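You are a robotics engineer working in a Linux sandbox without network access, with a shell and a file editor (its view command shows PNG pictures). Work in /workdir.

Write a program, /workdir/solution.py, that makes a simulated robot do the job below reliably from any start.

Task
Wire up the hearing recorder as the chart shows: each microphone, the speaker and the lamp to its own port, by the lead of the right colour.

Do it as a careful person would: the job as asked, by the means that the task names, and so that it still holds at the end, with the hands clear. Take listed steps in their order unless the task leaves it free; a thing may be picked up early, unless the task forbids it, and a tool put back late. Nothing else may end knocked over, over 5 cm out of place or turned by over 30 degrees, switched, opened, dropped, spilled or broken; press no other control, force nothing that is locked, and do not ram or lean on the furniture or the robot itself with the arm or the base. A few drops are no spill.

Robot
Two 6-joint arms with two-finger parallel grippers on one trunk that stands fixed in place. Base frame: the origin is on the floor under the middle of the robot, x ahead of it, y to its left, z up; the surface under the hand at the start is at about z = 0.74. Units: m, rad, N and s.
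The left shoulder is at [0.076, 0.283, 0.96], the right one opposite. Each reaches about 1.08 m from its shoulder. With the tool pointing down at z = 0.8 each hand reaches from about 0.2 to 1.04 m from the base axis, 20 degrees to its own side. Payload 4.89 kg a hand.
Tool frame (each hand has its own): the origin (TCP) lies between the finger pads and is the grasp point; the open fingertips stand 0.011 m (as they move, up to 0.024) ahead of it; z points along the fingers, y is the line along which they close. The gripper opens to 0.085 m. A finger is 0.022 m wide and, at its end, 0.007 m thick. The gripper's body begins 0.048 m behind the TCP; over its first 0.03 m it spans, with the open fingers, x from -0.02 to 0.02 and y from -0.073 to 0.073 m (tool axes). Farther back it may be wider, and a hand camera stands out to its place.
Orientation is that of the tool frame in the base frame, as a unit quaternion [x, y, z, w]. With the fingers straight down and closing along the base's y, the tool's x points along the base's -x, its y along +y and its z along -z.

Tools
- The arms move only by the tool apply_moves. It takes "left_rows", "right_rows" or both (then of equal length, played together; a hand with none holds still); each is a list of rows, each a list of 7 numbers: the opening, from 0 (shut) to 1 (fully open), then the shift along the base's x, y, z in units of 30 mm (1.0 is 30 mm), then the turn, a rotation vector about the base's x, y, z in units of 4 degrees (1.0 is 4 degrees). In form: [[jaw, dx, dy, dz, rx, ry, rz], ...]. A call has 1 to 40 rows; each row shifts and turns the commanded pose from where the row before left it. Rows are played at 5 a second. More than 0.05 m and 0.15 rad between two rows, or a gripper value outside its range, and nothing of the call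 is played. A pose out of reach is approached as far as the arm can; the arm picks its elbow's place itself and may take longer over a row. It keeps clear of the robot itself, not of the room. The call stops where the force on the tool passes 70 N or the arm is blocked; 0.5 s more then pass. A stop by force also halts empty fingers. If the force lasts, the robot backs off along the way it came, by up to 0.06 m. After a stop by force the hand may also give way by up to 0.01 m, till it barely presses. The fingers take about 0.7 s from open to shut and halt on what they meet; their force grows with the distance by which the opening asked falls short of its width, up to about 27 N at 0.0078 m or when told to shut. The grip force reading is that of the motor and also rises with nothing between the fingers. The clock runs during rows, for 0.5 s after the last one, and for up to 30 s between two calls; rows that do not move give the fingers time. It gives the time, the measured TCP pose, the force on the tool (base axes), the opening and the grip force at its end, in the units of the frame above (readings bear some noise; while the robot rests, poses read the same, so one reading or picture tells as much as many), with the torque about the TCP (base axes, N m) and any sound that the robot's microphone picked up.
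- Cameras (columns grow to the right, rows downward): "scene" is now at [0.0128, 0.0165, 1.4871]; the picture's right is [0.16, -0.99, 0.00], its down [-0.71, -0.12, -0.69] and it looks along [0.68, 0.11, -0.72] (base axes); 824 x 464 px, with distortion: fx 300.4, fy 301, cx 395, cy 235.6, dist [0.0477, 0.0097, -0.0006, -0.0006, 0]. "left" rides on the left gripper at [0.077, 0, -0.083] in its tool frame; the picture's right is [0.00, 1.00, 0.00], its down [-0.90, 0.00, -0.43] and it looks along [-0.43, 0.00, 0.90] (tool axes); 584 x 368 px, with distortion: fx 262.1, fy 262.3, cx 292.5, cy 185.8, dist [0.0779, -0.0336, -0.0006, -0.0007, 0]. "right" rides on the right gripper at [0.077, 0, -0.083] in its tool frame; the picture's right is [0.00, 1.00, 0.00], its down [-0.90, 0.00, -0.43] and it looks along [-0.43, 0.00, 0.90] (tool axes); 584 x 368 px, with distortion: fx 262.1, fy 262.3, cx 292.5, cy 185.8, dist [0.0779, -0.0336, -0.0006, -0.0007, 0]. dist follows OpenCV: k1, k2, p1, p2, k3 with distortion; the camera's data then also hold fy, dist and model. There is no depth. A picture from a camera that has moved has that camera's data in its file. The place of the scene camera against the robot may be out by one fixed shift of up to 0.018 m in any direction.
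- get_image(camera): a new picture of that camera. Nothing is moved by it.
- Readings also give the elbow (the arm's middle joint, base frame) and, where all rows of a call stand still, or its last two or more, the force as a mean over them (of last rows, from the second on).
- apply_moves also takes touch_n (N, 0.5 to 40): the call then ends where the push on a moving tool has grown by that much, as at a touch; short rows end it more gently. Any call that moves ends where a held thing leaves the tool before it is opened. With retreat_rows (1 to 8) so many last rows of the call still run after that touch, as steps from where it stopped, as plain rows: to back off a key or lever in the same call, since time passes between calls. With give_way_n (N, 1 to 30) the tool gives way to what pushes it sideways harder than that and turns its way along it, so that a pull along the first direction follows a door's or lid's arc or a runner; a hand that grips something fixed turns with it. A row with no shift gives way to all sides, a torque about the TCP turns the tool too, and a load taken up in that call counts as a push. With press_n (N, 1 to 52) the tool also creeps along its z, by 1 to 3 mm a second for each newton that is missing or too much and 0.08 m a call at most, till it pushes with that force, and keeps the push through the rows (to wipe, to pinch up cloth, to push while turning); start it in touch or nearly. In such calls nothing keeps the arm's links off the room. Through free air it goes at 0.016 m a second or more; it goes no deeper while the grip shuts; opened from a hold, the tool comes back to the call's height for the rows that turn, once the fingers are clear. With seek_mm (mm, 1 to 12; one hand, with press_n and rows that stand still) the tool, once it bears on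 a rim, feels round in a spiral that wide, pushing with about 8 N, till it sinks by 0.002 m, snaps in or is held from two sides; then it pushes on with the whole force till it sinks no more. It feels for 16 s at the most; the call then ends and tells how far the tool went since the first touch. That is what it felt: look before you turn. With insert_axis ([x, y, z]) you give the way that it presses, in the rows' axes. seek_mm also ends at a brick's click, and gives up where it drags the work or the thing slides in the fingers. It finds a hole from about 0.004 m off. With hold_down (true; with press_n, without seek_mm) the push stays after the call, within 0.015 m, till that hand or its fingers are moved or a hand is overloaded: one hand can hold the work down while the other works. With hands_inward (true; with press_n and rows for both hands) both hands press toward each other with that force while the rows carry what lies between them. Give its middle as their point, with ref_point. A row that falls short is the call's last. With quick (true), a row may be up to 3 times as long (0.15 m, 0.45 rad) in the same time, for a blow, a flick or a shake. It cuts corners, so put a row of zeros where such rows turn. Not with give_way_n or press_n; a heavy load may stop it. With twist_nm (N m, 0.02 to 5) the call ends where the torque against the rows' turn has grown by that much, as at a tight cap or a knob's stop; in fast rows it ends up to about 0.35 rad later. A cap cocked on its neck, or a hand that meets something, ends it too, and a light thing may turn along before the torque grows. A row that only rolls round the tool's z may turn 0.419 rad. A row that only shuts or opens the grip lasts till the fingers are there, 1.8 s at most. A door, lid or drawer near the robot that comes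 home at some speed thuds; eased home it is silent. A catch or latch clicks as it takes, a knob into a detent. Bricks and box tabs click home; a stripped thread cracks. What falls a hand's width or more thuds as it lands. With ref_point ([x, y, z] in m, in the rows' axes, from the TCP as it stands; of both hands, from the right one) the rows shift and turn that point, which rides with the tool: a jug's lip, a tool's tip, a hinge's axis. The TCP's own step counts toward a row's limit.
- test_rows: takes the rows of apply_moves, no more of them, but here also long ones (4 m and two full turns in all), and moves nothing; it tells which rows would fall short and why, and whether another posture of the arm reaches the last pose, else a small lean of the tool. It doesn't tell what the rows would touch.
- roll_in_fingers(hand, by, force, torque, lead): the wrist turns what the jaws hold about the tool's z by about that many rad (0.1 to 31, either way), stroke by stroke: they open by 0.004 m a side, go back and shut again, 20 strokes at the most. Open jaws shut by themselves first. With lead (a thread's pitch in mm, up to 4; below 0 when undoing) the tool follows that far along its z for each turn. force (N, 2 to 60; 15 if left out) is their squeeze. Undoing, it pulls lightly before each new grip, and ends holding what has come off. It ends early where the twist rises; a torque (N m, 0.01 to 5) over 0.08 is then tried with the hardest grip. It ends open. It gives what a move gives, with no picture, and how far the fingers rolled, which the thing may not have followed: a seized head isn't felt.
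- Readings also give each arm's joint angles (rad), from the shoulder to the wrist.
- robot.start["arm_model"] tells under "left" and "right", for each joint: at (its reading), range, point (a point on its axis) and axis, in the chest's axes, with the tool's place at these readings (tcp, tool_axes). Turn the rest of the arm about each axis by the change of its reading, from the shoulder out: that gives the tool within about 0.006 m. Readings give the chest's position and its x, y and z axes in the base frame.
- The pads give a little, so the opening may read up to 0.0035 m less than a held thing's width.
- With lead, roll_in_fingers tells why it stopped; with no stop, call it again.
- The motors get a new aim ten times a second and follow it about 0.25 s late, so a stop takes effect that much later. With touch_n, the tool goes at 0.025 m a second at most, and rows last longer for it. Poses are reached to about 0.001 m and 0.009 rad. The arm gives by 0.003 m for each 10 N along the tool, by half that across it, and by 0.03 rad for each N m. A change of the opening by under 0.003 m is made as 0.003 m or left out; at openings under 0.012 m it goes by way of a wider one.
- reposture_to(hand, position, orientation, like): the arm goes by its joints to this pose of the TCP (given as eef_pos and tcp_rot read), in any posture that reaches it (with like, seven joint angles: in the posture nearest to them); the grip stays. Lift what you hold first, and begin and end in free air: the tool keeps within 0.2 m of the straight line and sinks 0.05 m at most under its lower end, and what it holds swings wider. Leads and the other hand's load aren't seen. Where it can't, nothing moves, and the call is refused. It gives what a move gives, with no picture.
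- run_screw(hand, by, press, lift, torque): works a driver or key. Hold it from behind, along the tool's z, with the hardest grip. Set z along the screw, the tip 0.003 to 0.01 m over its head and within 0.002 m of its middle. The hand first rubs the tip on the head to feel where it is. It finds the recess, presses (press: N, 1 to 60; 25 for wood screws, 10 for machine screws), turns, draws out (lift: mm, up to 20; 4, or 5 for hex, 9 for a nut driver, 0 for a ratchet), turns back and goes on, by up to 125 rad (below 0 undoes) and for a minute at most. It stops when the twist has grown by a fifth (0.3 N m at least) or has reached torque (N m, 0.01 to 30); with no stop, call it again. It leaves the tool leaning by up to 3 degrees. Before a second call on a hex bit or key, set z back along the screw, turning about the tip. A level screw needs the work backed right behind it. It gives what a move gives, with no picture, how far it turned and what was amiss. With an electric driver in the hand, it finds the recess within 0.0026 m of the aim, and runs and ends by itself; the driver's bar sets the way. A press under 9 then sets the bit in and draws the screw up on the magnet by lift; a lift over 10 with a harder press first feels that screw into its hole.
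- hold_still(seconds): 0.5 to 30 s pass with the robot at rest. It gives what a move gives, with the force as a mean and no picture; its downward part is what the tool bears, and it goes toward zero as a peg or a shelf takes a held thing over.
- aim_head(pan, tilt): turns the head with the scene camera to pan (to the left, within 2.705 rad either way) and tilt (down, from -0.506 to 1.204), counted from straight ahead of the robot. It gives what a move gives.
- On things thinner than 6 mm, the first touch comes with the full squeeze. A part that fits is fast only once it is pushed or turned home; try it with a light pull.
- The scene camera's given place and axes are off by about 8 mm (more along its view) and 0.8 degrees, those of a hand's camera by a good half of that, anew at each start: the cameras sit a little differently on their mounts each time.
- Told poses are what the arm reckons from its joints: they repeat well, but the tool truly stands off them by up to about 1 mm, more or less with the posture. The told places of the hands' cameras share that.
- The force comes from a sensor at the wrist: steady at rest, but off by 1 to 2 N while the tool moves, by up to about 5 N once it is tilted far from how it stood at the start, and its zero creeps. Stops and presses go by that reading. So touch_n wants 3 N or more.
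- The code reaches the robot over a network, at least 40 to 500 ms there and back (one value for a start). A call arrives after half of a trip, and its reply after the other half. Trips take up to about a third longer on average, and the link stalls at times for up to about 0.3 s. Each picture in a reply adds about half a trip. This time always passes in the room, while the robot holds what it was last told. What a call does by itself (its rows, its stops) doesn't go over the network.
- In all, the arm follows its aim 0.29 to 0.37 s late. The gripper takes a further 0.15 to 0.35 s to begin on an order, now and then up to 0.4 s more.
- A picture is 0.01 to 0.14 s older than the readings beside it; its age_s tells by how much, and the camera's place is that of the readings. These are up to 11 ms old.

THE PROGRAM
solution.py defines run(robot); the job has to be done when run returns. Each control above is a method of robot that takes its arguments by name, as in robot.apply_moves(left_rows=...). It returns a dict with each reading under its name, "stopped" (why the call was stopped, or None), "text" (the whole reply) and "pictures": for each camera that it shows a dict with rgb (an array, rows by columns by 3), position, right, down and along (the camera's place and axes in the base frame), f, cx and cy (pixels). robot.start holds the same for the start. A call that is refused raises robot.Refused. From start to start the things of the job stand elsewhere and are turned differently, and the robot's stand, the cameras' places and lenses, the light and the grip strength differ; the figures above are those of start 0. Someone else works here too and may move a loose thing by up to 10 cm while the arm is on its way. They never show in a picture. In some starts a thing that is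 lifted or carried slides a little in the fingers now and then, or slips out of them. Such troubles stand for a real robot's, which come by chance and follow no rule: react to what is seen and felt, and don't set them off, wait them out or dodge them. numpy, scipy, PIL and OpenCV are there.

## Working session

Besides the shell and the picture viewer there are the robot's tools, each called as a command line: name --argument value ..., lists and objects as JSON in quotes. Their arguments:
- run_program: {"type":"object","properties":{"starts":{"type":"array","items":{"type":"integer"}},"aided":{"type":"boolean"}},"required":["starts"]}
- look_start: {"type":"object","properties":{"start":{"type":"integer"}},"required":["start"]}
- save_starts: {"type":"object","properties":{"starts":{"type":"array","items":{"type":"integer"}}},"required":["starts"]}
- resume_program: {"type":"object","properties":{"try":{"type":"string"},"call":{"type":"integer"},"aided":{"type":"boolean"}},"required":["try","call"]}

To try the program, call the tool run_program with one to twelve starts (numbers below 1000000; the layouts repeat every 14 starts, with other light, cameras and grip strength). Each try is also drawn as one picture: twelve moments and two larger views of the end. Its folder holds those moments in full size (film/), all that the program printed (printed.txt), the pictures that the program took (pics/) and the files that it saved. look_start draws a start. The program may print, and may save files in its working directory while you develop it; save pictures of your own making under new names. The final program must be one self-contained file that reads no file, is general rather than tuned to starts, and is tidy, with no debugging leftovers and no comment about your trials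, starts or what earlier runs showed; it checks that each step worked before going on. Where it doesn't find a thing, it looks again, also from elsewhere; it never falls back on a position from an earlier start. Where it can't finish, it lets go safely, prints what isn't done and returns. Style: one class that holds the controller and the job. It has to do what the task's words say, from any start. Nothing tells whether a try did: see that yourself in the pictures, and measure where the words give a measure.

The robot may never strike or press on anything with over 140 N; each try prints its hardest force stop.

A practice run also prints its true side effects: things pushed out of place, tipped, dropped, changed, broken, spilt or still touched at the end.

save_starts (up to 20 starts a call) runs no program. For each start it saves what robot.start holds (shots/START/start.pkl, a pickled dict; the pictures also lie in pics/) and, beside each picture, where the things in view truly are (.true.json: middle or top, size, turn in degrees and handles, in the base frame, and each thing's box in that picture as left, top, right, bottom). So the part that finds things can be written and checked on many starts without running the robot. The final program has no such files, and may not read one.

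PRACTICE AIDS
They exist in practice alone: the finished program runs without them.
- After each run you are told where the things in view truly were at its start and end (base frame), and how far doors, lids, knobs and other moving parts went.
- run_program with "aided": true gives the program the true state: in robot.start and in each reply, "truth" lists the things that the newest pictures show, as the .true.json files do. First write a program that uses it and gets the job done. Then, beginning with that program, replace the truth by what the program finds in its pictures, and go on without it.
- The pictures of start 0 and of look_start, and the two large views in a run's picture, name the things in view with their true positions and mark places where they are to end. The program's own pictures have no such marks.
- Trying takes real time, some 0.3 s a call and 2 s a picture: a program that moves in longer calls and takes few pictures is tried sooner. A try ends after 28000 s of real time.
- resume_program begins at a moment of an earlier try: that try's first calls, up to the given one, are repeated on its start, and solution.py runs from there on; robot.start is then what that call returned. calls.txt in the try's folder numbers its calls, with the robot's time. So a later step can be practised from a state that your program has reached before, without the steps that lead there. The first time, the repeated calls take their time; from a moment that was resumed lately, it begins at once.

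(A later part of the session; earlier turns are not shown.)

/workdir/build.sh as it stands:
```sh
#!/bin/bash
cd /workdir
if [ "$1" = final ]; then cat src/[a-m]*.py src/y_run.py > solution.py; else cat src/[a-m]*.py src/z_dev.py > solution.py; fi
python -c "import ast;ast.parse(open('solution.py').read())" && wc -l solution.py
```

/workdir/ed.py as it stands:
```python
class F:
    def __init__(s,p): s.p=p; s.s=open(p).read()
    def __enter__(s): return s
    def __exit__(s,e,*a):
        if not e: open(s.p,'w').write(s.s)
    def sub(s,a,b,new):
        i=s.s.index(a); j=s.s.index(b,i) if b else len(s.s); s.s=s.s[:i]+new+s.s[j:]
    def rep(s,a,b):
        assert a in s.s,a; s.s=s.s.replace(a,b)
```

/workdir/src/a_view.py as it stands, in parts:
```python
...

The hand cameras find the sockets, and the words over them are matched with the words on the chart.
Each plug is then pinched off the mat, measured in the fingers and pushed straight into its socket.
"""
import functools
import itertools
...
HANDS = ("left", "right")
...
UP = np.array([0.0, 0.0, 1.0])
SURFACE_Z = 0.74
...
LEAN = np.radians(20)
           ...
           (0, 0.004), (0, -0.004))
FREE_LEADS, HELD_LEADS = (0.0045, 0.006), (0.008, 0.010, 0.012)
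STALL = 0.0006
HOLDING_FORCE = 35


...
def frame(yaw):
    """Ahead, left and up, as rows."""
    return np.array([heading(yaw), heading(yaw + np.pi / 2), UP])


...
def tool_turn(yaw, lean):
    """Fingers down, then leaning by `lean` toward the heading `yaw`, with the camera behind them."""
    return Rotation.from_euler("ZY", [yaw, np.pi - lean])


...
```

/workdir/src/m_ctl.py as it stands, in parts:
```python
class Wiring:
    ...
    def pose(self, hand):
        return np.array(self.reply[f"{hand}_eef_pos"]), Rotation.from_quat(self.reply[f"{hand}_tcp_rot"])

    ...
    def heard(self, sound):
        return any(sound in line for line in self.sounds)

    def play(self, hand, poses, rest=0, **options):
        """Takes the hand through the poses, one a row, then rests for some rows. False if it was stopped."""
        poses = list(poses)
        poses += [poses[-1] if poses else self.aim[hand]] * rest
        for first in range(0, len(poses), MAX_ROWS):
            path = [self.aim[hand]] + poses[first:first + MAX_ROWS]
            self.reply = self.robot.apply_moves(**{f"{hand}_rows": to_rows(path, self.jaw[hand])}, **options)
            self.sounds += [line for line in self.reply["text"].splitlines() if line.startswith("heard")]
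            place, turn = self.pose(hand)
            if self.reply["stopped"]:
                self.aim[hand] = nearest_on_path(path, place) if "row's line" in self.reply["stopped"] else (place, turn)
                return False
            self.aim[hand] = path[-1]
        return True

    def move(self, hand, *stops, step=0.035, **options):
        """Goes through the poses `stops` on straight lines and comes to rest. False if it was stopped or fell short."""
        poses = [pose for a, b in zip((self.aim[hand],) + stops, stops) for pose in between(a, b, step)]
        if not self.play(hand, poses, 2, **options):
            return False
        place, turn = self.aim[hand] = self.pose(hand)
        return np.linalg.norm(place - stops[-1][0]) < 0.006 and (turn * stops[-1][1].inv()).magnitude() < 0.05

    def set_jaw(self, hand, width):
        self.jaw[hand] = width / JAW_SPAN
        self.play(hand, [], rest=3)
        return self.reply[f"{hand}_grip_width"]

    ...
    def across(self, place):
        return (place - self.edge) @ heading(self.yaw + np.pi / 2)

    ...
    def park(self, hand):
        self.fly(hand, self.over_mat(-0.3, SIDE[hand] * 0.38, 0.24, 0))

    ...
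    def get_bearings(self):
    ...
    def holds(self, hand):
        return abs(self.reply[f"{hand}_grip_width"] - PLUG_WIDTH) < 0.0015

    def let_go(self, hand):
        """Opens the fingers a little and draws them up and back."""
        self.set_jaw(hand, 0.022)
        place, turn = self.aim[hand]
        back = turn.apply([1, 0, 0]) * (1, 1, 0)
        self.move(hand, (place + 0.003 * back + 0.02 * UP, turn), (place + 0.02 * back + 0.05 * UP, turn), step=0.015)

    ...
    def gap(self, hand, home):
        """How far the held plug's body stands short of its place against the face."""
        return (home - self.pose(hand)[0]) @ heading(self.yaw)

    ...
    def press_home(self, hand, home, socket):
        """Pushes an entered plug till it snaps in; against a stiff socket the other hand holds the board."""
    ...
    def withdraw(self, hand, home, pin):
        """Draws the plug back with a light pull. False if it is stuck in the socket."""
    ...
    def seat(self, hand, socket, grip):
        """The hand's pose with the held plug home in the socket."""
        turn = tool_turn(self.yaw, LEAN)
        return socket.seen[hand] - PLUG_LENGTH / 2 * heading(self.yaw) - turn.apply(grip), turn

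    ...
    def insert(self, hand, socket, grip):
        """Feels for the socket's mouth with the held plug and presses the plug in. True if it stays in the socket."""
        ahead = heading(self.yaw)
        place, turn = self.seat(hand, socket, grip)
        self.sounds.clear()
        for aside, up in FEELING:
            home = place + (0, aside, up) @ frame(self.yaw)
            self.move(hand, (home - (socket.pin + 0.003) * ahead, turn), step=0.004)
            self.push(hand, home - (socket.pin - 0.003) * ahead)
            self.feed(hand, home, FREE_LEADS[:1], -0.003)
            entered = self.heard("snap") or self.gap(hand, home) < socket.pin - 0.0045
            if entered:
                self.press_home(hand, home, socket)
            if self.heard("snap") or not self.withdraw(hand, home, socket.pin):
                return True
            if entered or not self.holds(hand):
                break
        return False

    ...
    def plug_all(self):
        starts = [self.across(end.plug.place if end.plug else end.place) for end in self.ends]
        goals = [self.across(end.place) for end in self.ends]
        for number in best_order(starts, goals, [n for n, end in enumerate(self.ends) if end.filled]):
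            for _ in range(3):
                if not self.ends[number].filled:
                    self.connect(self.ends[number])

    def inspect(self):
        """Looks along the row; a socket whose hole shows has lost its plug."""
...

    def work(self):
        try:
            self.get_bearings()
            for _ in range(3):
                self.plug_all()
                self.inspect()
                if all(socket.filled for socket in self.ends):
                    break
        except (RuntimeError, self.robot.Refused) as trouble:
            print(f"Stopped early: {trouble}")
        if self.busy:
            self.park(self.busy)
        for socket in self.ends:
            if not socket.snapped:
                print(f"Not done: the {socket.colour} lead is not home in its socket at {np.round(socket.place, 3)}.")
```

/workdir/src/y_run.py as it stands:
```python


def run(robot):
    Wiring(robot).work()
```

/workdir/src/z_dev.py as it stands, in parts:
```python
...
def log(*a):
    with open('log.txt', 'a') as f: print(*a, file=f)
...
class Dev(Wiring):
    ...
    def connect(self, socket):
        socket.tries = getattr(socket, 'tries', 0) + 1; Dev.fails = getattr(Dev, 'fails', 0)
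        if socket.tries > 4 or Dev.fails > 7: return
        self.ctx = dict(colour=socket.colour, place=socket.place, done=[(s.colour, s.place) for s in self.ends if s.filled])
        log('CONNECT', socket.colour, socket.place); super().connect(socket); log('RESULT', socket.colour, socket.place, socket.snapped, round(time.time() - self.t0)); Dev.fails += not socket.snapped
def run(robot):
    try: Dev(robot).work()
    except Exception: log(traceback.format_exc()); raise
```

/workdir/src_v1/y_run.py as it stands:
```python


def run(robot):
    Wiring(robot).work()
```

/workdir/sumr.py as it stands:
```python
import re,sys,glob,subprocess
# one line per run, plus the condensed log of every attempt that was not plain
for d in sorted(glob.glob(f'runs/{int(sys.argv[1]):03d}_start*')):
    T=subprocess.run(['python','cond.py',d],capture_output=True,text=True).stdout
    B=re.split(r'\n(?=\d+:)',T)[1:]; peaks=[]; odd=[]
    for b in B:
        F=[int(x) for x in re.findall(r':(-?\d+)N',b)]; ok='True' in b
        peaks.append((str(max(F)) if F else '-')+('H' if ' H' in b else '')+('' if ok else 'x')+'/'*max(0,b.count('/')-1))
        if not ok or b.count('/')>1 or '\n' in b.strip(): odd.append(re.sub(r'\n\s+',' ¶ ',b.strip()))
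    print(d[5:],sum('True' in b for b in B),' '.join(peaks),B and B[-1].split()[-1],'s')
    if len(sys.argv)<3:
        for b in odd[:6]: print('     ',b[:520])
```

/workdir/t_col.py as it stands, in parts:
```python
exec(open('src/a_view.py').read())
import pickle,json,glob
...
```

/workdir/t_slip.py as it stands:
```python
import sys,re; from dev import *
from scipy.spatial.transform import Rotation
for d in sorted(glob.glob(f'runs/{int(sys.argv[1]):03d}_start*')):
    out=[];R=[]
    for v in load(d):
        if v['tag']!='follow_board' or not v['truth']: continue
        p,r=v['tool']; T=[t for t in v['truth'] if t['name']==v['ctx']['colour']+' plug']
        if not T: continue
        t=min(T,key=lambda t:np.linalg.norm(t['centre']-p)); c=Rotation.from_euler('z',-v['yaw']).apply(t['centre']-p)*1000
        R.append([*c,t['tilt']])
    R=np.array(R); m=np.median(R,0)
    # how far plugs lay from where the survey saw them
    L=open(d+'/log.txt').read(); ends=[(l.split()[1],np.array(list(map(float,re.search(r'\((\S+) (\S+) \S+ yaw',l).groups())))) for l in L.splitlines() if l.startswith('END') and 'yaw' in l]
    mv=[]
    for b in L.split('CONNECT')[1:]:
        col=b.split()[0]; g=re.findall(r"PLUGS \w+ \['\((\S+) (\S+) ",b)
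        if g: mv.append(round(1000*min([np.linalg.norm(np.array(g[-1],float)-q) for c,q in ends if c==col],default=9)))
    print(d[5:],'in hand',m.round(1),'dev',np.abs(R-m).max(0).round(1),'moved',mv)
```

```bash
cd /workdir && cp -r src src_v2 && python - <<'EOF'
from ed import F
with F('src/a_view.py') as f:
    f.sub('The hand cameras find','"""\nimport','''The hand cameras find the sockets, and the words over them are matched with the words on the chart.
Each plug is then pinched off the mat and pushed straight into its socket until it is heard to snap in.
Everything stands on a loose board, so against a stiff socket the other hand holds that board down.
''')
    f.rep('(0.008, 0.010, 0.012)','(0.008, 0.010, 0.012, 0.0145)')
with F('src/m_ctl.py') as f:
    f.sub('            entered = self.heard("snap") or self.gap','        return False\n\n    def connect','''            deep = self.gap(hand, home) < (socket.pin + CATCH_DEPTH) / 2
            if self.heard("snap") or deep or not self.withdraw(hand, home, socket.pin):
                self.press_home(hand, home, socket)
                return self.heard("snap") or not self.withdraw(hand, home, socket.pin)
            if not self.holds(hand):
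                break
''')
    f.sub('    def work(self):',None,'''    def stand_clear(self):
        """Lets go of any plug and lifts both hands straight off the work."""
        for hand in HANDS:
            self.aim[hand] = self.pose(hand)
            if self.holds(hand):
                self.let_go(hand)
            place, turn = self.aim[hand]
            self.move(hand, (np.array([*place[:2], max(place[2], SURFACE_Z + 0.2)]), turn))

    def work(self):
        try:
            self.get_bearings()
            for _ in range(3):
                self.plug_all()
                self.inspect()
                if all(socket.filled for socket in self.ends):
                    break
            self.park(self.busy)
        except (RuntimeError, self.robot.Refused) as trouble:
            print(f"Stopped early: {trouble}")
            self.stand_clear()
        if not self.ends:
            print("Not done: no lead was plugged in.")
        for socket in self.ends:
            if not socket.snapped:
                print(f"Not done: the {socket.colour} lead is not home in its socket at {np.round(socket.place, 3)}.")
''')
with F('src/a_view.py') as f:
    f.rep('STALL = 0.0006\n','STALL = 0.0006\nCATCH_DEPTH = 0.005\n')
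EOF
./build.sh
```

```text
1084 solution.py
```

run_program --starts '[109,110,111,113,114,117,54,17,52,35,14,57]' --aided true

```text
start 109: the program ran to its end; ended at 663 s after 364 calls; force stops 0; side effects: none; picture: runs/018_start109/film.png
truly, at the start (base frame, m): red lead middle [0.668, 0.22, 0.753]; red plug middle [0.777, 0.184, 0.756], turned -90.0 degrees; red plug middle [0.777, 0.256, 0.756], turned -90.0 degrees; blue lead middle [0.668, 0.35, 0.753]; blue plug middle [0.777, 0.314, 0.756], turned -90.0 degrees; blue plug middle [0.777, 0.386, 0.756], turned -90.0 degrees; green lead middle [0.668, 0.09, 0.753]; green plug middle [0.777, 0.054, 0.756], turned -90.0 degrees; green plug middle [0.777, 0.126, 0.756], turned -90.0 degrees; yellow lead middle [0.668, -0.04, 0.753]; yellow plug middle [0.777, -0.004, 0.756], turned -90.0 degrees; yellow plug middle [0.777, -0.076, 0.756], turned -90.0 degrees; white lead middle [0.668, -0.3, 0.753]; white plug middle [0.777, -0.264, 0.756], turned -90.0 degrees; white plug middle [0.777, -0.336, 0.756], turned -90.0 degrees; orange lead middle [0.668, -0.17, 0.753]
truly, at the end (base frame, m): red lead middle [0.737, 0.244, 0.763]; red plug middle [0.824, 0.12, 0.776], turned -91.0 degrees; red plug middle [0.824, 0.374, 0.776], turned -89.0 degrees; blue lead middle [0.715, 0.143, 0.763]; blue plug middle [0.822, 0.082, 0.776], turned -90.0 degrees; blue plug middle [0.823, 0.2, 0.776], turned -90.0 degrees; green lead middle [0.733, 0.167, 0.762]; green plug middle [0.824, 0.044, 0.776], turned -91.0 degrees; green plug middle [0.823, 0.286, 0.776], turned -89.0 degrees; yellow lead middle [0.732, -0.115, 0.765]; yellow plug middle [0.823, 0.006, 0.776], turned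 -89.0 degrees; yellow plug middle [0.823, -0.237, 0.776], turned -91.0 degrees; white lead middle [0.75, -0.178, 0.77]; white plug middle [0.824, -0.032, 0.776], turned -90.0 degrees; white plug middle [0.823, -0.325, 0.776], turned -91.0 degrees; orange lead middle [0.716, -0.106, 0.761]

start 110: the program ran to its end; ended at 781 s after 365 calls; force stops 0; side effects: none; picture: runs/018_start110/film.png
truly, at the start (base frame, m): red lead middle [0.674, 0.268, 0.753]; red plug middle [0.783, 0.233, 0.756], turned -90.0 degrees; red plug middle [0.783, 0.305, 0.756], turned -90.0 degrees; blue lead middle [0.673, 0.398, 0.753]; blue plug middle [0.783, 0.363, 0.756], turned -90.0 degrees; blue plug middle [0.782, 0.435, 0.756], turned -90.0 degrees; green lead middle [0.674, 0.138, 0.753]; green plug middle [0.784, 0.103, 0.756], turned -90.0 degrees; green plug middle [0.784, 0.175, 0.756], turned -90.0 degrees; yellow lead middle [0.675, 0.008, 0.753]; yellow plug middle [0.784, 0.045, 0.756], turned -90.0 degrees; yellow plug middle [0.785, -0.027, 0.756], turned -90.0 degrees; white lead middle [0.676, -0.252, 0.753]; white plug middle [0.786, -0.215, 0.756], turned -90.0 degrees; white plug middle [0.786, -0.287, 0.756], turned -90.0 degrees; orange lead middle [0.676, -0.122, 0.753]
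truly, at the end (base frame, m): red lead middle [0.743, 0.293, 0.763]; red plug middle [0.831, 0.169, 0.776], turned -90.0 degrees; red plug middle [0.829, 0.423, 0.776], turned -89.0 degrees; blue lead middle [0.723, 0.19, 0.763]; blue plug middle [0.831, 0.131, 0.776], turned -90.0 degrees; blue plug middle [0.829, 0.248, 0.776], turned -89.0 degrees; green lead middle [0.74, 0.215, 0.762]; green plug middle [0.831, 0.093, 0.776], turned -90.0 degrees; green plug middle [0.829, 0.335, 0.776], turned -89.0 degrees; yellow lead middle [0.741, -0.066, 0.765]; yellow plug middle [0.831, 0.055, 0.776], turned -89.0 degrees; yellow plug middle [0.832, -0.187, 0.776], turned -91.0 degrees; white lead middle [0.758, -0.129, 0.769]; white plug middle [0.831, 0.017, 0.776], turned -90.0 degrees; white plug middle [0.832, -0.276, 0.776], turned -91.0 degrees; orange lead middle [0.723, -0.057, 0.761]

start 111: the program ran to its end; ended at 751 s after 369 calls; force stops 0; side effects: none; picture: runs/018_start111/film.png
truly, at the start (base frame, m): red lead middle [0.734, 0.116, 0.753]; red plug middle [0.844, 0.081, 0.756], turned -89.0 degrees; red plug middle [0.843, 0.153, 0.756], turned -90.0 degrees; blue lead middle [0.733, 0.246, 0.753]; blue plug middle [0.842, 0.211, 0.756], turned -89.0 degrees; blue plug middle [0.842, 0.283, 0.756], turned -90.0 degrees; green lead middle [0.735, -0.014, 0.753]; green plug middle [0.845, -0.049, 0.756], turned -89.0 degrees; green plug middle [0.844, 0.023, 0.756], turned -90.0 degrees; yellow lead middle [0.736, -0.144, 0.753]; yellow plug middle [0.845, -0.107, 0.756], turned -90.0 degrees; yellow plug middle [0.846, -0.179, 0.756], turned -89.0 degrees; white lead middle [0.739, -0.404, 0.753]; white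 plug middle [0.848, -0.367, 0.756], turned -90.0 degrees; white plug middle [0.849, -0.439, 0.756], turned -89.0 degrees; orange lead middle [0.738, -0.274, 0.753]
truly, at the end (base frame, m): red lead middle [0.803, 0.142, 0.763]; red plug middle [0.891, 0.018, 0.776], turned -90.0 degrees; red plug middle [0.888, 0.273, 0.776], turned -89.0 degrees; blue lead middle [0.783, 0.039, 0.763]; blue plug middle [0.891, -0.02, 0.776], turned -90.0 degrees; blue plug middle [0.89, 0.098, 0.776], turned -89.0 degrees; green lead middle [0.799, 0.063, 0.762]; green plug middle [0.891, -0.058, 0.776], turned -90.0 degrees; green plug middle [0.888, 0.184, 0.776], turned -88.0 degrees; yellow lead middle [0.801, -0.217, 0.765]; yellow plug middle [0.89, -0.096, 0.776], turned -89.0 degrees; yellow plug middle [0.893, -0.338, 0.776], turned -90.0 degrees; white lead middle [0.819, -0.281, 0.769]; white plug middle [0.891, -0.134, 0.776], turned -89.0 degrees; white plug middle [0.895, -0.427, 0.776], turned -90.0 degrees; orange lead middle [0.785, -0.209, 0.761]

start 113: the program ran to its end; ended at 697 s after 383 calls; force stops 0; side effects: none; picture: runs/018_start113/film.png
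truly, at the start (base frame, m): red lead middle [0.668, 0.27, 0.753]; red plug middle [0.777, 0.234, 0.756], turned -90.0 degrees; red plug middle [0.777, 0.306, 0.756], turned -90.0 degrees; blue lead middle [0.668, 0.4, 0.753]; blue plug middle [0.777, 0.364, 0.756], turned -90.0 degrees; blue plug middle [0.777, 0.436, 0.756], turned -90.0 degrees; green lead middle [0.668, 0.14, 0.753]; green plug middle [0.777, 0.104, 0.756], turned -90.0 degrees; green plug middle [0.777, 0.176, 0.756], turned -90.0 degrees; yellow lead middle [0.668, 0.01, 0.753]; yellow plug middle [0.777, 0.046, 0.756], turned -90.0 degrees; yellow plug middle [0.777, -0.026, 0.756], turned -90.0 degrees; white lead middle [0.668, -0.25, 0.753]; white plug middle [0.778, -0.214, 0.756], turned -90.0 degrees; white plug middle [0.778, -0.286, 0.756], turned -90.0 degrees; orange lead middle [0.668, -0.12, 0.753]
truly, at the end (base frame, m): red lead middle [0.737, 0.295, 0.763]; red plug middle [0.824, 0.17, 0.776], turned -91.0 degrees; red plug middle [0.823, 0.425, 0.776], turned -89.0 degrees; blue lead middle [0.717, 0.193, 0.763]; blue plug middle [0.824, 0.132, 0.776], turned -90.0 degrees; blue plug middle [0.824, 0.25, 0.776], turned -90.0 degrees; green lead middle [0.732, 0.217, 0.762]; green plug middle [0.823, 0.095, 0.776], turned -91.0 degrees; green plug middle [0.823, 0.336, 0.776], turned -89.0 degrees; yellow lead middle [0.733, -0.064, 0.765]; yellow plug middle [0.823, 0.056, 0.776], turned -89.0 degrees; yellow plug middle [0.824, -0.186, 0.776], turned -91.0 degrees; white lead middle [0.75, -0.127, 0.769]; white plug middle [0.824, 0.018, 0.775], turned -90.0 degrees; white plug middle [0.824, -0.274, 0.776], turned -91.0 degrees; orange lead middle [0.716, -0.055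, 0.761]

start 114: the program ran to its end; ended at 788 s after 361 calls; force stops 0; side effects: none; picture: runs/018_start114/film.png
truly, at the start (base frame, m): red lead middle [0.668, 0.32, 0.753]; red plug middle [0.777, 0.284, 0.756], turned -90.0 degrees; red plug middle [0.777, 0.356, 0.756], turned -90.0 degrees; blue lead middle [0.668, 0.45, 0.753]; blue plug middle [0.777, 0.414, 0.756], turned -90.0 degrees; blue plug middle [0.777, 0.486, 0.756], turned -90.0 degrees; green lead middle [0.668, 0.19, 0.753]; green plug middle [0.777, 0.154, 0.756], turned -90.0 degrees; green plug middle [0.777, 0.226, 0.756], turned -90.0 degrees; yellow lead middle [0.668, 0.06, 0.753]; yellow plug middle [0.777, 0.096, 0.756], turned -90.0 degrees; yellow plug middle [0.777, 0.024, 0.756], turned -90.0 degrees; white lead middle [0.668, -0.2, 0.753]; white plug middle [0.777, -0.164, 0.756], turned -90.0 degrees; white plug middle [0.777, -0.236, 0.756], turned -90.0 degrees; orange lead middle [0.668, -0.07, 0.753]
truly, at the end (base frame, m): red lead middle [0.737, 0.345, 0.763]; red plug middle [0.824, 0.22, 0.776], turned -91.0 degrees; red plug middle [0.824, 0.475, 0.776], turned -89.0 degrees; blue lead middle [0.717, 0.242, 0.763]; blue plug middle [0.824, 0.182, 0.776], turned -90.0 degrees; blue plug middle [0.824, 0.299, 0.776], turned -90.0 degrees; green lead middle [0.733, 0.267, 0.762]; green plug middle [0.823, 0.144, 0.776], turned -91.0 degrees; green plug middle [0.824, 0.386, 0.776], turned -89.0 degrees; yellow lead middle [0.733, -0.015, 0.765]; yellow plug middle [0.824, 0.106, 0.776], turned -89.0 degrees; yellow plug middle [0.824, -0.137, 0.776], turned -91.0 degrees; white lead middle [0.75, -0.078, 0.769]; white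 plug middle [0.823, 0.068, 0.776], turned -90.0 degrees; white plug middle [0.824, -0.224, 0.776], turned -91.0 degrees; orange lead middle [0.716, -0.006, 0.761]

start 117: the program ran to its end; ended at 646 s after 351 calls; force stops 0; side effects: none; picture: runs/018_start117/film.png
truly, at the start (base frame, m): red lead middle [0.733, 0.216, 0.753]; red plug middle [0.843, 0.181, 0.756], turned -90.0 degrees; red plug middle [0.843, 0.253, 0.756], turned -90.0 degrees; blue lead middle [0.733, 0.346, 0.753]; blue plug middle [0.842, 0.311, 0.756], turned -90.0 degrees; blue plug middle [0.842, 0.383, 0.756], turned -90.0 degrees; green lead middle [0.734, 0.086, 0.753]; green plug middle [0.844, 0.051, 0.756], turned -90.0 degrees; green plug middle [0.843, 0.123, 0.756], turned -90.0 degrees; yellow lead middle [0.735, -0.044, 0.753]; yellow plug middle [0.844, -0.007, 0.756], turned -90.0 degrees; yellow plug middle [0.845, -0.079, 0.756], turned -90.0 degrees; white lead middle [0.737, -0.304, 0.753]; white plug middle [0.846, -0.267, 0.756], turned -90.0 degrees; white plug middle [0.846, -0.339, 0.756], turned -90.0 degrees; orange lead middle [0.736, -0.174, 0.753]
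truly, at the end (base frame, m): red lead middle [0.802, 0.241, 0.763]; red plug middle [0.89, 0.118, 0.776], turned -90.0 degrees; red plug middle [0.888, 0.372, 0.776], turned -89.0 degrees; blue lead middle [0.782, 0.139, 0.763]; blue plug middle [0.89, 0.079, 0.776], turned -90.0 degrees; blue plug middle [0.889, 0.197, 0.776], turned -90.0 degrees; green lead middle [0.799, 0.164, 0.762]; green plug middle [0.89, 0.042, 0.776], turned -90.0 degrees; green plug middle [0.888, 0.284, 0.776], turned -89.0 degrees; yellow lead middle [0.8, -0.117, 0.765]; yellow plug middle [0.89, 0.003, 0.776], turned -89.0 degrees; yellow plug middle [0.891, -0.239, 0.776], turned -91.0 degrees; white lead middle [0.818, -0.181, 0.769]; white plug middle [0.89, -0.034, 0.775], turned -90.0 degrees; white plug middle [0.892, -0.327, 0.776], turned -91.0 degrees; orange lead middle [0.783, -0.109, 0.76]

start 54: the program ran to its end; ended at 741 s after 355 calls; force stops 0; side effects: none; picture: runs/018_start54/film.png
truly, at the start (base frame, m): red lead middle [0.674, 0.268, 0.753]; red plug middle [0.783, 0.233, 0.756], turned -90.0 degrees; red plug middle [0.783, 0.305, 0.756], turned -90.0 degrees; blue lead middle [0.673, 0.398, 0.753]; blue plug middle [0.783, 0.363, 0.756], turned -90.0 degrees; blue plug middle [0.782, 0.435, 0.756], turned -90.0 degrees; green lead middle [0.674, 0.138, 0.753]; green plug middle [0.784, 0.103, 0.756], turned -90.0 degrees; green plug middle [0.784, 0.175, 0.756], turned -90.0 degrees; yellow lead middle [0.675, 0.008, 0.753]; yellow plug middle [0.784, 0.045, 0.756], turned -90.0 degrees; yellow plug middle [0.785, -0.027, 0.756], turned -90.0 degrees; white lead middle [0.676, -0.252, 0.753]; white plug middle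 [0.786, -0.215, 0.756], turned -90.0 degrees; white plug middle [0.786, -0.287, 0.756], turned -90.0 degrees; orange lead middle [0.676, -0.122, 0.753]
truly, at the end (base frame, m): red lead middle [0.742, 0.293, 0.763]; red plug middle [0.829, 0.169, 0.776], turned -90.0 degrees; red plug middle [0.828, 0.423, 0.776], turned -89.0 degrees; blue lead middle [0.723, 0.191, 0.763]; blue plug middle [0.83, 0.131, 0.776], turned -90.0 degrees; blue plug middle [0.83, 0.249, 0.776], turned -89.0 degrees; green lead middle [0.739, 0.215, 0.762]; green plug middle [0.83, 0.093, 0.776], turned -90.0 degrees; green plug middle [0.829, 0.335, 0.776], turned -89.0 degrees; yellow lead middle [0.74, -0.065, 0.765]; yellow plug middle [0.83, 0.055, 0.776], turned -89.0 degrees; yellow plug middle [0.831, -0.187, 0.776], turned -91.0 degrees; white lead middle [0.757, -0.129, 0.77]; white plug middle [0.83, 0.017, 0.776], turned -90.0 degrees; white plug middle [0.832, -0.275, 0.776], turned -91.0 degrees; orange lead middle [0.723, -0.057, 0.761]

start 17: the program ran to its end; ended at 660 s after 361 calls; force stops 0; side effects: none; picture: runs/018_start17/film.png
truly, at the start (base frame, m): red lead middle [0.668, 0.27, 0.753]; red plug middle [0.777, 0.234, 0.756], turned -90.0 degrees; red plug middle [0.777, 0.306, 0.756], turned -90.0 degrees; blue lead middle [0.668, 0.4, 0.753]; blue plug middle [0.777, 0.364, 0.756], turned -90.0 degrees; blue plug middle [0.777, 0.436, 0.756], turned -90.0 degrees; green lead middle [0.668, 0.14, 0.753]; green plug middle [0.777, 0.104, 0.756], turned -90.0 degrees; green plug middle [0.777, 0.176, 0.756], turned -90.0 degrees; yellow lead middle [0.668, 0.01, 0.753]; yellow plug middle [0.777, 0.046, 0.756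], turned -90.0 degrees; yellow plug middle [0.777, -0.026, 0.756], turned -90.0 degrees; white lead middle [0.668, -0.25, 0.753]; white plug middle [0.777, -0.214, 0.756], turned -90.0 degrees; white plug middle [0.777, -0.286, 0.756], turned -90.0 degrees; orange lead middle [0.668, -0.12, 0.753]
truly, at the end (base frame, m): red lead middle [0.736, 0.293, 0.763]; red plug middle [0.824, 0.17, 0.776], turned -91.0 degrees; red plug middle [0.822, 0.424, 0.776], turned -89.0 degrees; blue lead middle [0.716, 0.192, 0.763]; blue plug middle [0.823, 0.132, 0.776], turned -90.0 degrees; blue plug middle [0.823, 0.25, 0.776], turned -90.0 degrees; green lead middle [0.733, 0.217, 0.762]; green plug middle [0.823, 0.094, 0.776], turned -91.0 degrees; green plug middle [0.823, 0.337, 0.776], turned -89.0 degrees; yellow lead middle [0.732, -0.064, 0.765]; yellow plug middle [0.823, 0.055, 0.776], turned -89.0 degrees; yellow plug middle [0.823, -0.186, 0.776], turned -91.0 degrees; white lead middle [0.749, -0.128, 0.769]; white plug middle [0.823, 0.018, 0.776], turned -90.0 degrees; white plug middle [0.823, -0.274, 0.776], turned -91.0 degrees; orange lead middle [0.715, -0.057, 0.761]

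start 52: the program ran to its end; ended at 664 s after 358 calls; force stops 0; side effects: none; picture: runs/018_start52/film.png
truly, at the start (base frame, m): red lead middle [0.728, 0.219, 0.753]; red plug middle [0.836, 0.181, 0.756], turned -91.0 degrees; red plug middle [0.838, 0.253, 0.756], turned -92.0 degrees; blue lead middle [0.731, 0.35, 0.753]; blue plug middle [0.839, 0.311, 0.756], turned -91.0 degrees; blue plug middle [0.841, 0.383, 0.756], turned -92.0 degrees; green lead middle [0.724, 0.09, 0.753]; green plug middle [0.832, 0.051, 0.756], turned -91.0 degrees; green plug middle [0.834, 0.123, 0.756], turned -92.0 degrees; yellow lead middle [0.721, -0.04, 0.753]; yellow plug middle [0.831, -0.007, 0.756], turned -92.0 degrees; yellow plug middle [0.829, -0.079, 0.756], turned -91.0 degrees; white lead middle [0.714, -0.3, 0.753]; white plug middle [0.824, -0.267, 0.756], turned -92.0 degrees; white plug middle [0.822, -0.339, 0.756], turned -91.0 degrees; orange lead middle [0.717, -0.17, 0.753]
truly, at the end (base frame, m): red lead middle [0.797, 0.243, 0.763]; red plug middle [0.88, 0.116, 0.776], turned -92.0 degrees; red plug middle [0.887, 0.37, 0.776], turned -91.0 degrees; blue lead middle [0.774, 0.141, 0.763]; blue plug middle [0.88, 0.078, 0.776], turned -92.0 degrees; blue plug middle [0.882, 0.196, 0.776], turned -91.0 degrees; green lead middle [0.791, 0.165, 0.762]; green plug middle [0.878, 0.04, 0.776], turned -92.0 degrees; green plug middle [0.885, 0.282, 0.776], turned -91.0 degrees; yellow lead middle [0.783, -0.116, 0.765]; yellow plug middle [0.876, 0.002, 0.776], turned -91.0 degrees; yellow plug middle [0.871, -0.24, 0.776], turned -92.0 degrees; white lead middle [0.798, -0.18, 0.769]; white plug middle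 [0.876, -0.036, 0.776], turned -91.0 degrees; white plug middle [0.868, -0.329, 0.776], turned -93.0 degrees; orange lead middle [0.767, -0.107, 0.761]

start 35: the program ran to its end; ended at 599 s after 319 calls; force stops 0; side effects: none; picture: runs/018_start35/film.png
truly, at the start (base frame, m): red lead middle [0.668, 0.22, 0.753]; red plug middle [0.777, 0.184, 0.756], turned -90.0 degrees; red plug middle [0.777, 0.256, 0.756], turned -90.0 degrees; blue lead middle [0.668, 0.35, 0.753]; blue plug middle [0.777, 0.314, 0.756], turned -90.0 degrees; blue plug middle [0.777, 0.386, 0.756], turned -90.0 degrees; green lead middle [0.668, 0.09, 0.753]; green plug middle [0.777, 0.054, 0.756], turned -90.0 degrees; green plug middle [0.777, 0.126, 0.756], turned -90.0 degrees; yellow lead middle [0.668, -0.04, 0.753]; yellow plug middle [0.777, -0.004, 0.756], turned -90.0 degrees; yellow plug middle [0.777, -0.076, 0.756], turned -90.0 degrees; white lead middle [0.668, -0.3, 0.753]; white plug middle [0.777, -0.264, 0.756], turned -90.0 degrees; white plug middle [0.777, -0.336, 0.756], turned -90.0 degrees; orange lead middle [0.668, -0.17, 0.753]
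truly, at the end (base frame, m): red lead middle [0.736, 0.244, 0.763]; red plug middle [0.823, 0.12, 0.776], turned -91.0 degrees; red plug middle [0.822, 0.375, 0.776], turned -89.0 degrees; blue lead middle [0.715, 0.142, 0.763]; blue plug middle [0.823, 0.082, 0.776], turned -90.0 degrees; blue plug middle [0.823, 0.2, 0.776], turned -90.0 degrees; green lead middle [0.732, 0.167, 0.762]; green plug middle [0.823, 0.044, 0.776], turned -91.0 degrees; green plug middle [0.823, 0.287, 0.776], turned -89.0 degrees; yellow lead middle [0.732, -0.115, 0.765]; yellow plug middle [0.822, 0.006, 0.776], turned -89.0 degrees; yellow plug middle [0.823, -0.236, 0.776], turned -91.0 degrees; white lead middle [0.749, -0.178, 0.769]; white plug middle [0.822, -0.032, 0.776], turned -90.0 degrees; white plug middle [0.823, -0.325, 0.776], turned -91.0 degrees; orange lead middle [0.715, -0.106, 0.761]

start 14: the program ran to its end; ended at 699 s after 363 calls; force stops 0; side effects: none; picture: runs/018_start14/film.png
truly, at the start (base frame, m): red lead middle [0.668, 0.27, 0.753]; red plug middle [0.777, 0.234, 0.756], turned -90.0 degrees; red plug middle [0.777, 0.306, 0.756], turned -90.0 degrees; blue lead middle [0.668, 0.4, 0.753]; blue plug middle [0.777, 0.364, 0.756], turned -90.0 degrees; blue plug middle [0.777, 0.436, 0.756], turned -90.0 degrees; green lead middle [0.668, 0.14, 0.753]; green plug middle [0.777, 0.104, 0.756], turned -90.0 degrees; green plug middle [0.777, 0.176, 0.756], turned -90.0 degrees; yellow lead middle [0.668, 0.01, 0.753]; yellow plug middle [0.777, 0.046, 0.756], turned -90.0 degrees; yellow plug middle [0.777, -0.026, 0.756], turned -90.0 degrees; white lead middle [0.668, -0.25, 0.753]; white plug middle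 [0.777, -0.214, 0.756], turned -90.0 degrees; white plug middle [0.777, -0.286, 0.756], turned -90.0 degrees; orange lead middle [0.668, -0.12, 0.753]
truly, at the end (base frame, m): red lead middle [0.737, 0.294, 0.763]; red plug middle [0.824, 0.17, 0.776], turned -91.0 degrees; red plug middle [0.823, 0.424, 0.776], turned -89.0 degrees; blue lead middle [0.716, 0.193, 0.763]; blue plug middle [0.824, 0.132, 0.776], turned -90.0 degrees; blue plug middle [0.824, 0.25, 0.776], turned -90.0 degrees; green lead middle [0.733, 0.217, 0.762]; green plug middle [0.824, 0.094, 0.776], turned -91.0 degrees; green plug middle [0.824, 0.336, 0.776], turned -89.0 degrees; yellow lead middle [0.733, -0.064, 0.765]; yellow plug middle [0.824, 0.056, 0.776], turned -89.0 degrees; yellow plug middle [0.823, -0.186, 0.776], turned -91.0 degrees; white lead middle [0.75, -0.128, 0.769]; white plug middle [0.823, 0.018, 0.776], turned -90.0 degrees; white plug middle [0.823, -0.275, 0.776], turned -91.0 degrees; orange lead middle [0.715, -0.055, 0.761]

start 57: the program ran to its end; ended at 673 s after 344 calls; force stops 0; side effects: none; picture: runs/018_start57/film.png
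truly, at the start (base frame, m): red lead middle [0.668, 0.27, 0.753]; red plug middle [0.777, 0.234, 0.756], turned -90.0 degrees; red plug middle [0.777, 0.306, 0.756], turned -90.0 degrees; blue lead middle [0.668, 0.4, 0.753]; blue plug middle [0.777, 0.364, 0.756], turned -90.0 degrees; blue plug middle [0.777, 0.436, 0.756], turned -90.0 degrees; green lead middle [0.668, 0.14, 0.753]; green plug middle [0.777, 0.104, 0.756], turned -90.0 degrees; green plug middle [0.777, 0.176, 0.756], turned -90.0 degrees; yellow lead middle [0.668, 0.01, 0.753]; yellow plug middle [0.777, 0.046, 0.756], turned -90.0 degrees; yellow plug middle [0.777, -0.026, 0.756], turned -90.0 degrees; white lead middle [0.668, -0.25, 0.753]; white plug middle [0.777, -0.214, 0.756], turned -90.0 degrees; white plug middle [0.777, -0.286, 0.756], turned -90.0 degrees; orange lead middle [0.668, -0.12, 0.753]
truly, at the end (base frame, m): red lead middle [0.737, 0.295, 0.763]; red plug middle [0.823, 0.17, 0.776], turned -91.0 degrees; red plug middle [0.823, 0.425, 0.776], turned -90.0 degrees; blue lead middle [0.716, 0.192, 0.763]; blue plug middle [0.823, 0.132, 0.776], turned -90.0 degrees; blue plug middle [0.823, 0.25, 0.776], turned -90.0 degrees; green lead middle [0.733, 0.217, 0.762]; green plug middle [0.823, 0.094, 0.776], turned -91.0 degrees; green plug middle [0.823, 0.336, 0.776], turned -89.0 degrees; yellow lead middle [0.732, -0.064, 0.765]; yellow plug middle [0.823, 0.056, 0.776], turned -89.0 degrees; yellow plug middle [0.823, -0.186, 0.776], turned -91.0 degrees; white lead middle [0.749, -0.128, 0.769]; white plug middle [0.823, 0.018, 0.776], turned -89.0 degrees; white plug middle [0.823, -0.274, 0.776], turned -91.0 degrees; orange lead middle [0.715, -0.056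, 0.761]
```

```bash
cd /workdir && python sumr.py 18; python t_slip.py 18 | cut -c1-220 | head -30; cat runs/018_*/printed.txt | head
```

```text
018_start109 12 22H 20H 17 21H 20H 14 19H 14 12 18 20H 16 1549 s
018_start110 12 16 18H 22H 13 20H 15 20H 21H 18 17 20H 18 1820 s
018_start111 12 15 21H 14 22H 23H 15 21 20 14 23H 14 21 1614 s
018_start113 12 18H 12 19H 18H 23H 17 21H 17H 16 20H 14 24H 1682 s
018_start114 12 21H 16 10 13 23H 13 24H 16 20H 13 17 19H 1743 s
018_start117 12 13 15 23H 14 19 18 23H 22 21H 17 17 20H 1498 s
018_start14 12 9 18 22H 17 16 21H 17 16 18H 14 21H 19H 1585 s
018_start17 12 14 15 10 16 23H 20H 11 14 20H 14 18H 22H 1543 s
018_start35 12 15 15 13 17 12 14 16 14 16 19 19 15 1236 s
018_start52 12 16 18 23H 13 19H 19H 22H 19 17 16 22H 15 1540 s
018_start54 12 20 24H 22H 14 16 23H 19 21H 13 17 18 17 1664 s
018_start57 12 19H 18 21H 21H 15 15 15 17 19 16 18 18 1486 s
018_start109 in hand [ 13.   -0.1 -19.8  90. ] dev [1.8 1.3 0.7 0. ] moved [2, 1, 0, 0, 35, 4, 1, 2, 2, 1, 5, 4]
018_start110 in hand [ 12.3  -0.1 -20.4  90. ] dev [1.5 1.  0.9 4. ] moved [0, 1, 0, 1, 35, 4, 0, 1, 1, 1, 5, 3]
018_start111 in hand [ 11.9   0.  -19.9  90. ] dev [2.9 0.6 1.  1. ] moved [0, 2, 2, 1, 3, 1, 17, 5, 1, 36, 6, 12]
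018_start113 in hand [ 12.5   0.3 -20.5  90. ] dev [2.3 0.8 0.6 3. ] moved [1, 0, 0, 1, 2, 1, 1, 37, 4, 4, 1, 3]
018_start114 in hand [ 13.2   0.  -19.4  90. ] dev [2.9 0.6 1.3 3. ] moved [2, 1, 1, 1, 36, 1, 1, 1, 1, 6, 5, 2]
018_start117 in hand [ 13.5  -0.4 -20.   90. ] dev [2.4 0.9 0.4 3. ] moved [1, 0, 1, 1, 1, 35, 2, 2, 1, 1, 4, 2]
018_start14 in hand [ 12.9   0.3 -20.6  90. ] dev [1.9 0.6 0.7 1. ] moved [2, 2, 1, 0, 34, 1, 2, 1, 1, 19, 3, 3]
018_start17 in hand [ 13.1  -0.2 -19.6  90. ] dev [4.1 0.9 1.  0. ] moved [2, 1, 1, 1, 35, 4, 1, 5, 18, 0, 4, 2]
018_start35 in hand [ 12.6  -0.6 -20.5  90. ] dev [1.8 0.4 0.9 0. ] moved [2, 1, 0, 1, 1, 37, 1, 1, 3, 3, 20, 3]
018_start52 in hand [ 13.2   0.1 -20.8  90. ] dev [2.  0.5 0.8 1. ] moved [3, 1, 2, 1, 35, 1, 1, 1, 3, 1, 4, 2]
018_start54 in hand [ 12.5  -0.7 -19.7  90. ] dev [2.9 1.7 0.9 0. ] moved [2, 2, 0, 1, 35, 3, 1, 1, 17, 1, 5, 2]
018_start57 in hand [ 13.8   0.1 -20.9  90. ] dev [2.9 0.4 0.7 1. ] moved [2, 1, 1, 2, 2, 1, 3, 19, 3, 1, 36, 3]
```

View /workdir/runs/018_start111/film.png

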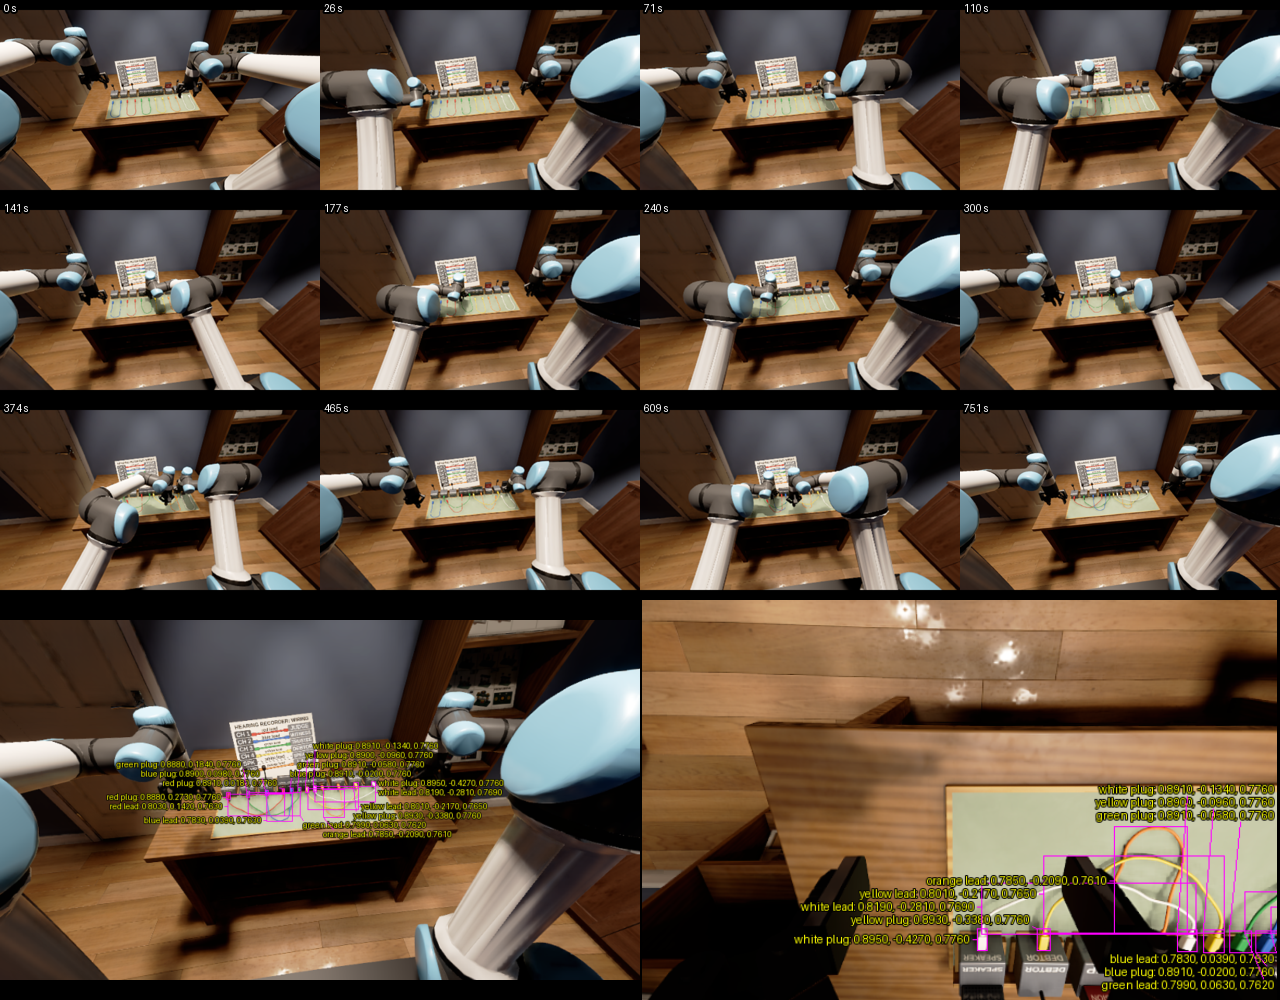

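```bash
cd /workdir && cp src/z_dev.py z_dev_plain.py && python - <<'EOF'
from ed import F
with F('src/z_dev.py') as f:
    f.rep("def run(robot):\n    try: Dev(robot).work()", '''class Faulty(Dev):
    def __init__(self, robot):
        super().__init__(robot); self.rng = np.random.default_rng(int(np.asarray(robot.start['pictures']['scene']['rgb']).sum()))
        self.done = set()
    def grasp(self, hand, plug):
        g = super().grasp(hand, plug); key = tuple(np.round(self.ctx['place'], 2)); self.fault = None
        if g is not None and key not in self.done:
            self.done.add(key); u = self.rng.random()
            if u < 0.3: self.fault = self.rng.choice([0, .3, .6, 1.0, 2.0])
            elif u < 0.55:
                d = np.array([self.rng.uniform(-.005, .005), 0, self.rng.uniform(-.002, .005)]); log('FAULT offset', d * 1000)
                g = g + tool_turn(0, LEAN).inv().apply(d)
        return g
    def carry(self, hand, socket, grip):
        if self.fault is None: return super().carry(hand, socket, grip)
        log('FAULT drop', self.fault)
        if self.fault > 1: super().carry(hand, socket, grip)
        else:
            place, turn = self.aim[hand]; home, level = self.seat(hand, socket, grip)
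            outlook = home + (-0.036, np.copysign(0.04, self.across(place) - self.across(home)), 0.035) @ frame(self.yaw)
            a = place + 0.045 * UP
            self.move(hand, (a, turn), (a + self.fault * (outlook - a), turn if self.fault < .5 else level), step=0.02)
        self.set_jaw(hand, 0.02); self.set_jaw(hand, 0)
        return False
def run(robot):
    try: Faulty(robot).work()''')
    f.rep("Dev.fails > 7","Dev.fails > 12")
EOF
./build.sh
```

```text
1108 solution.py
```

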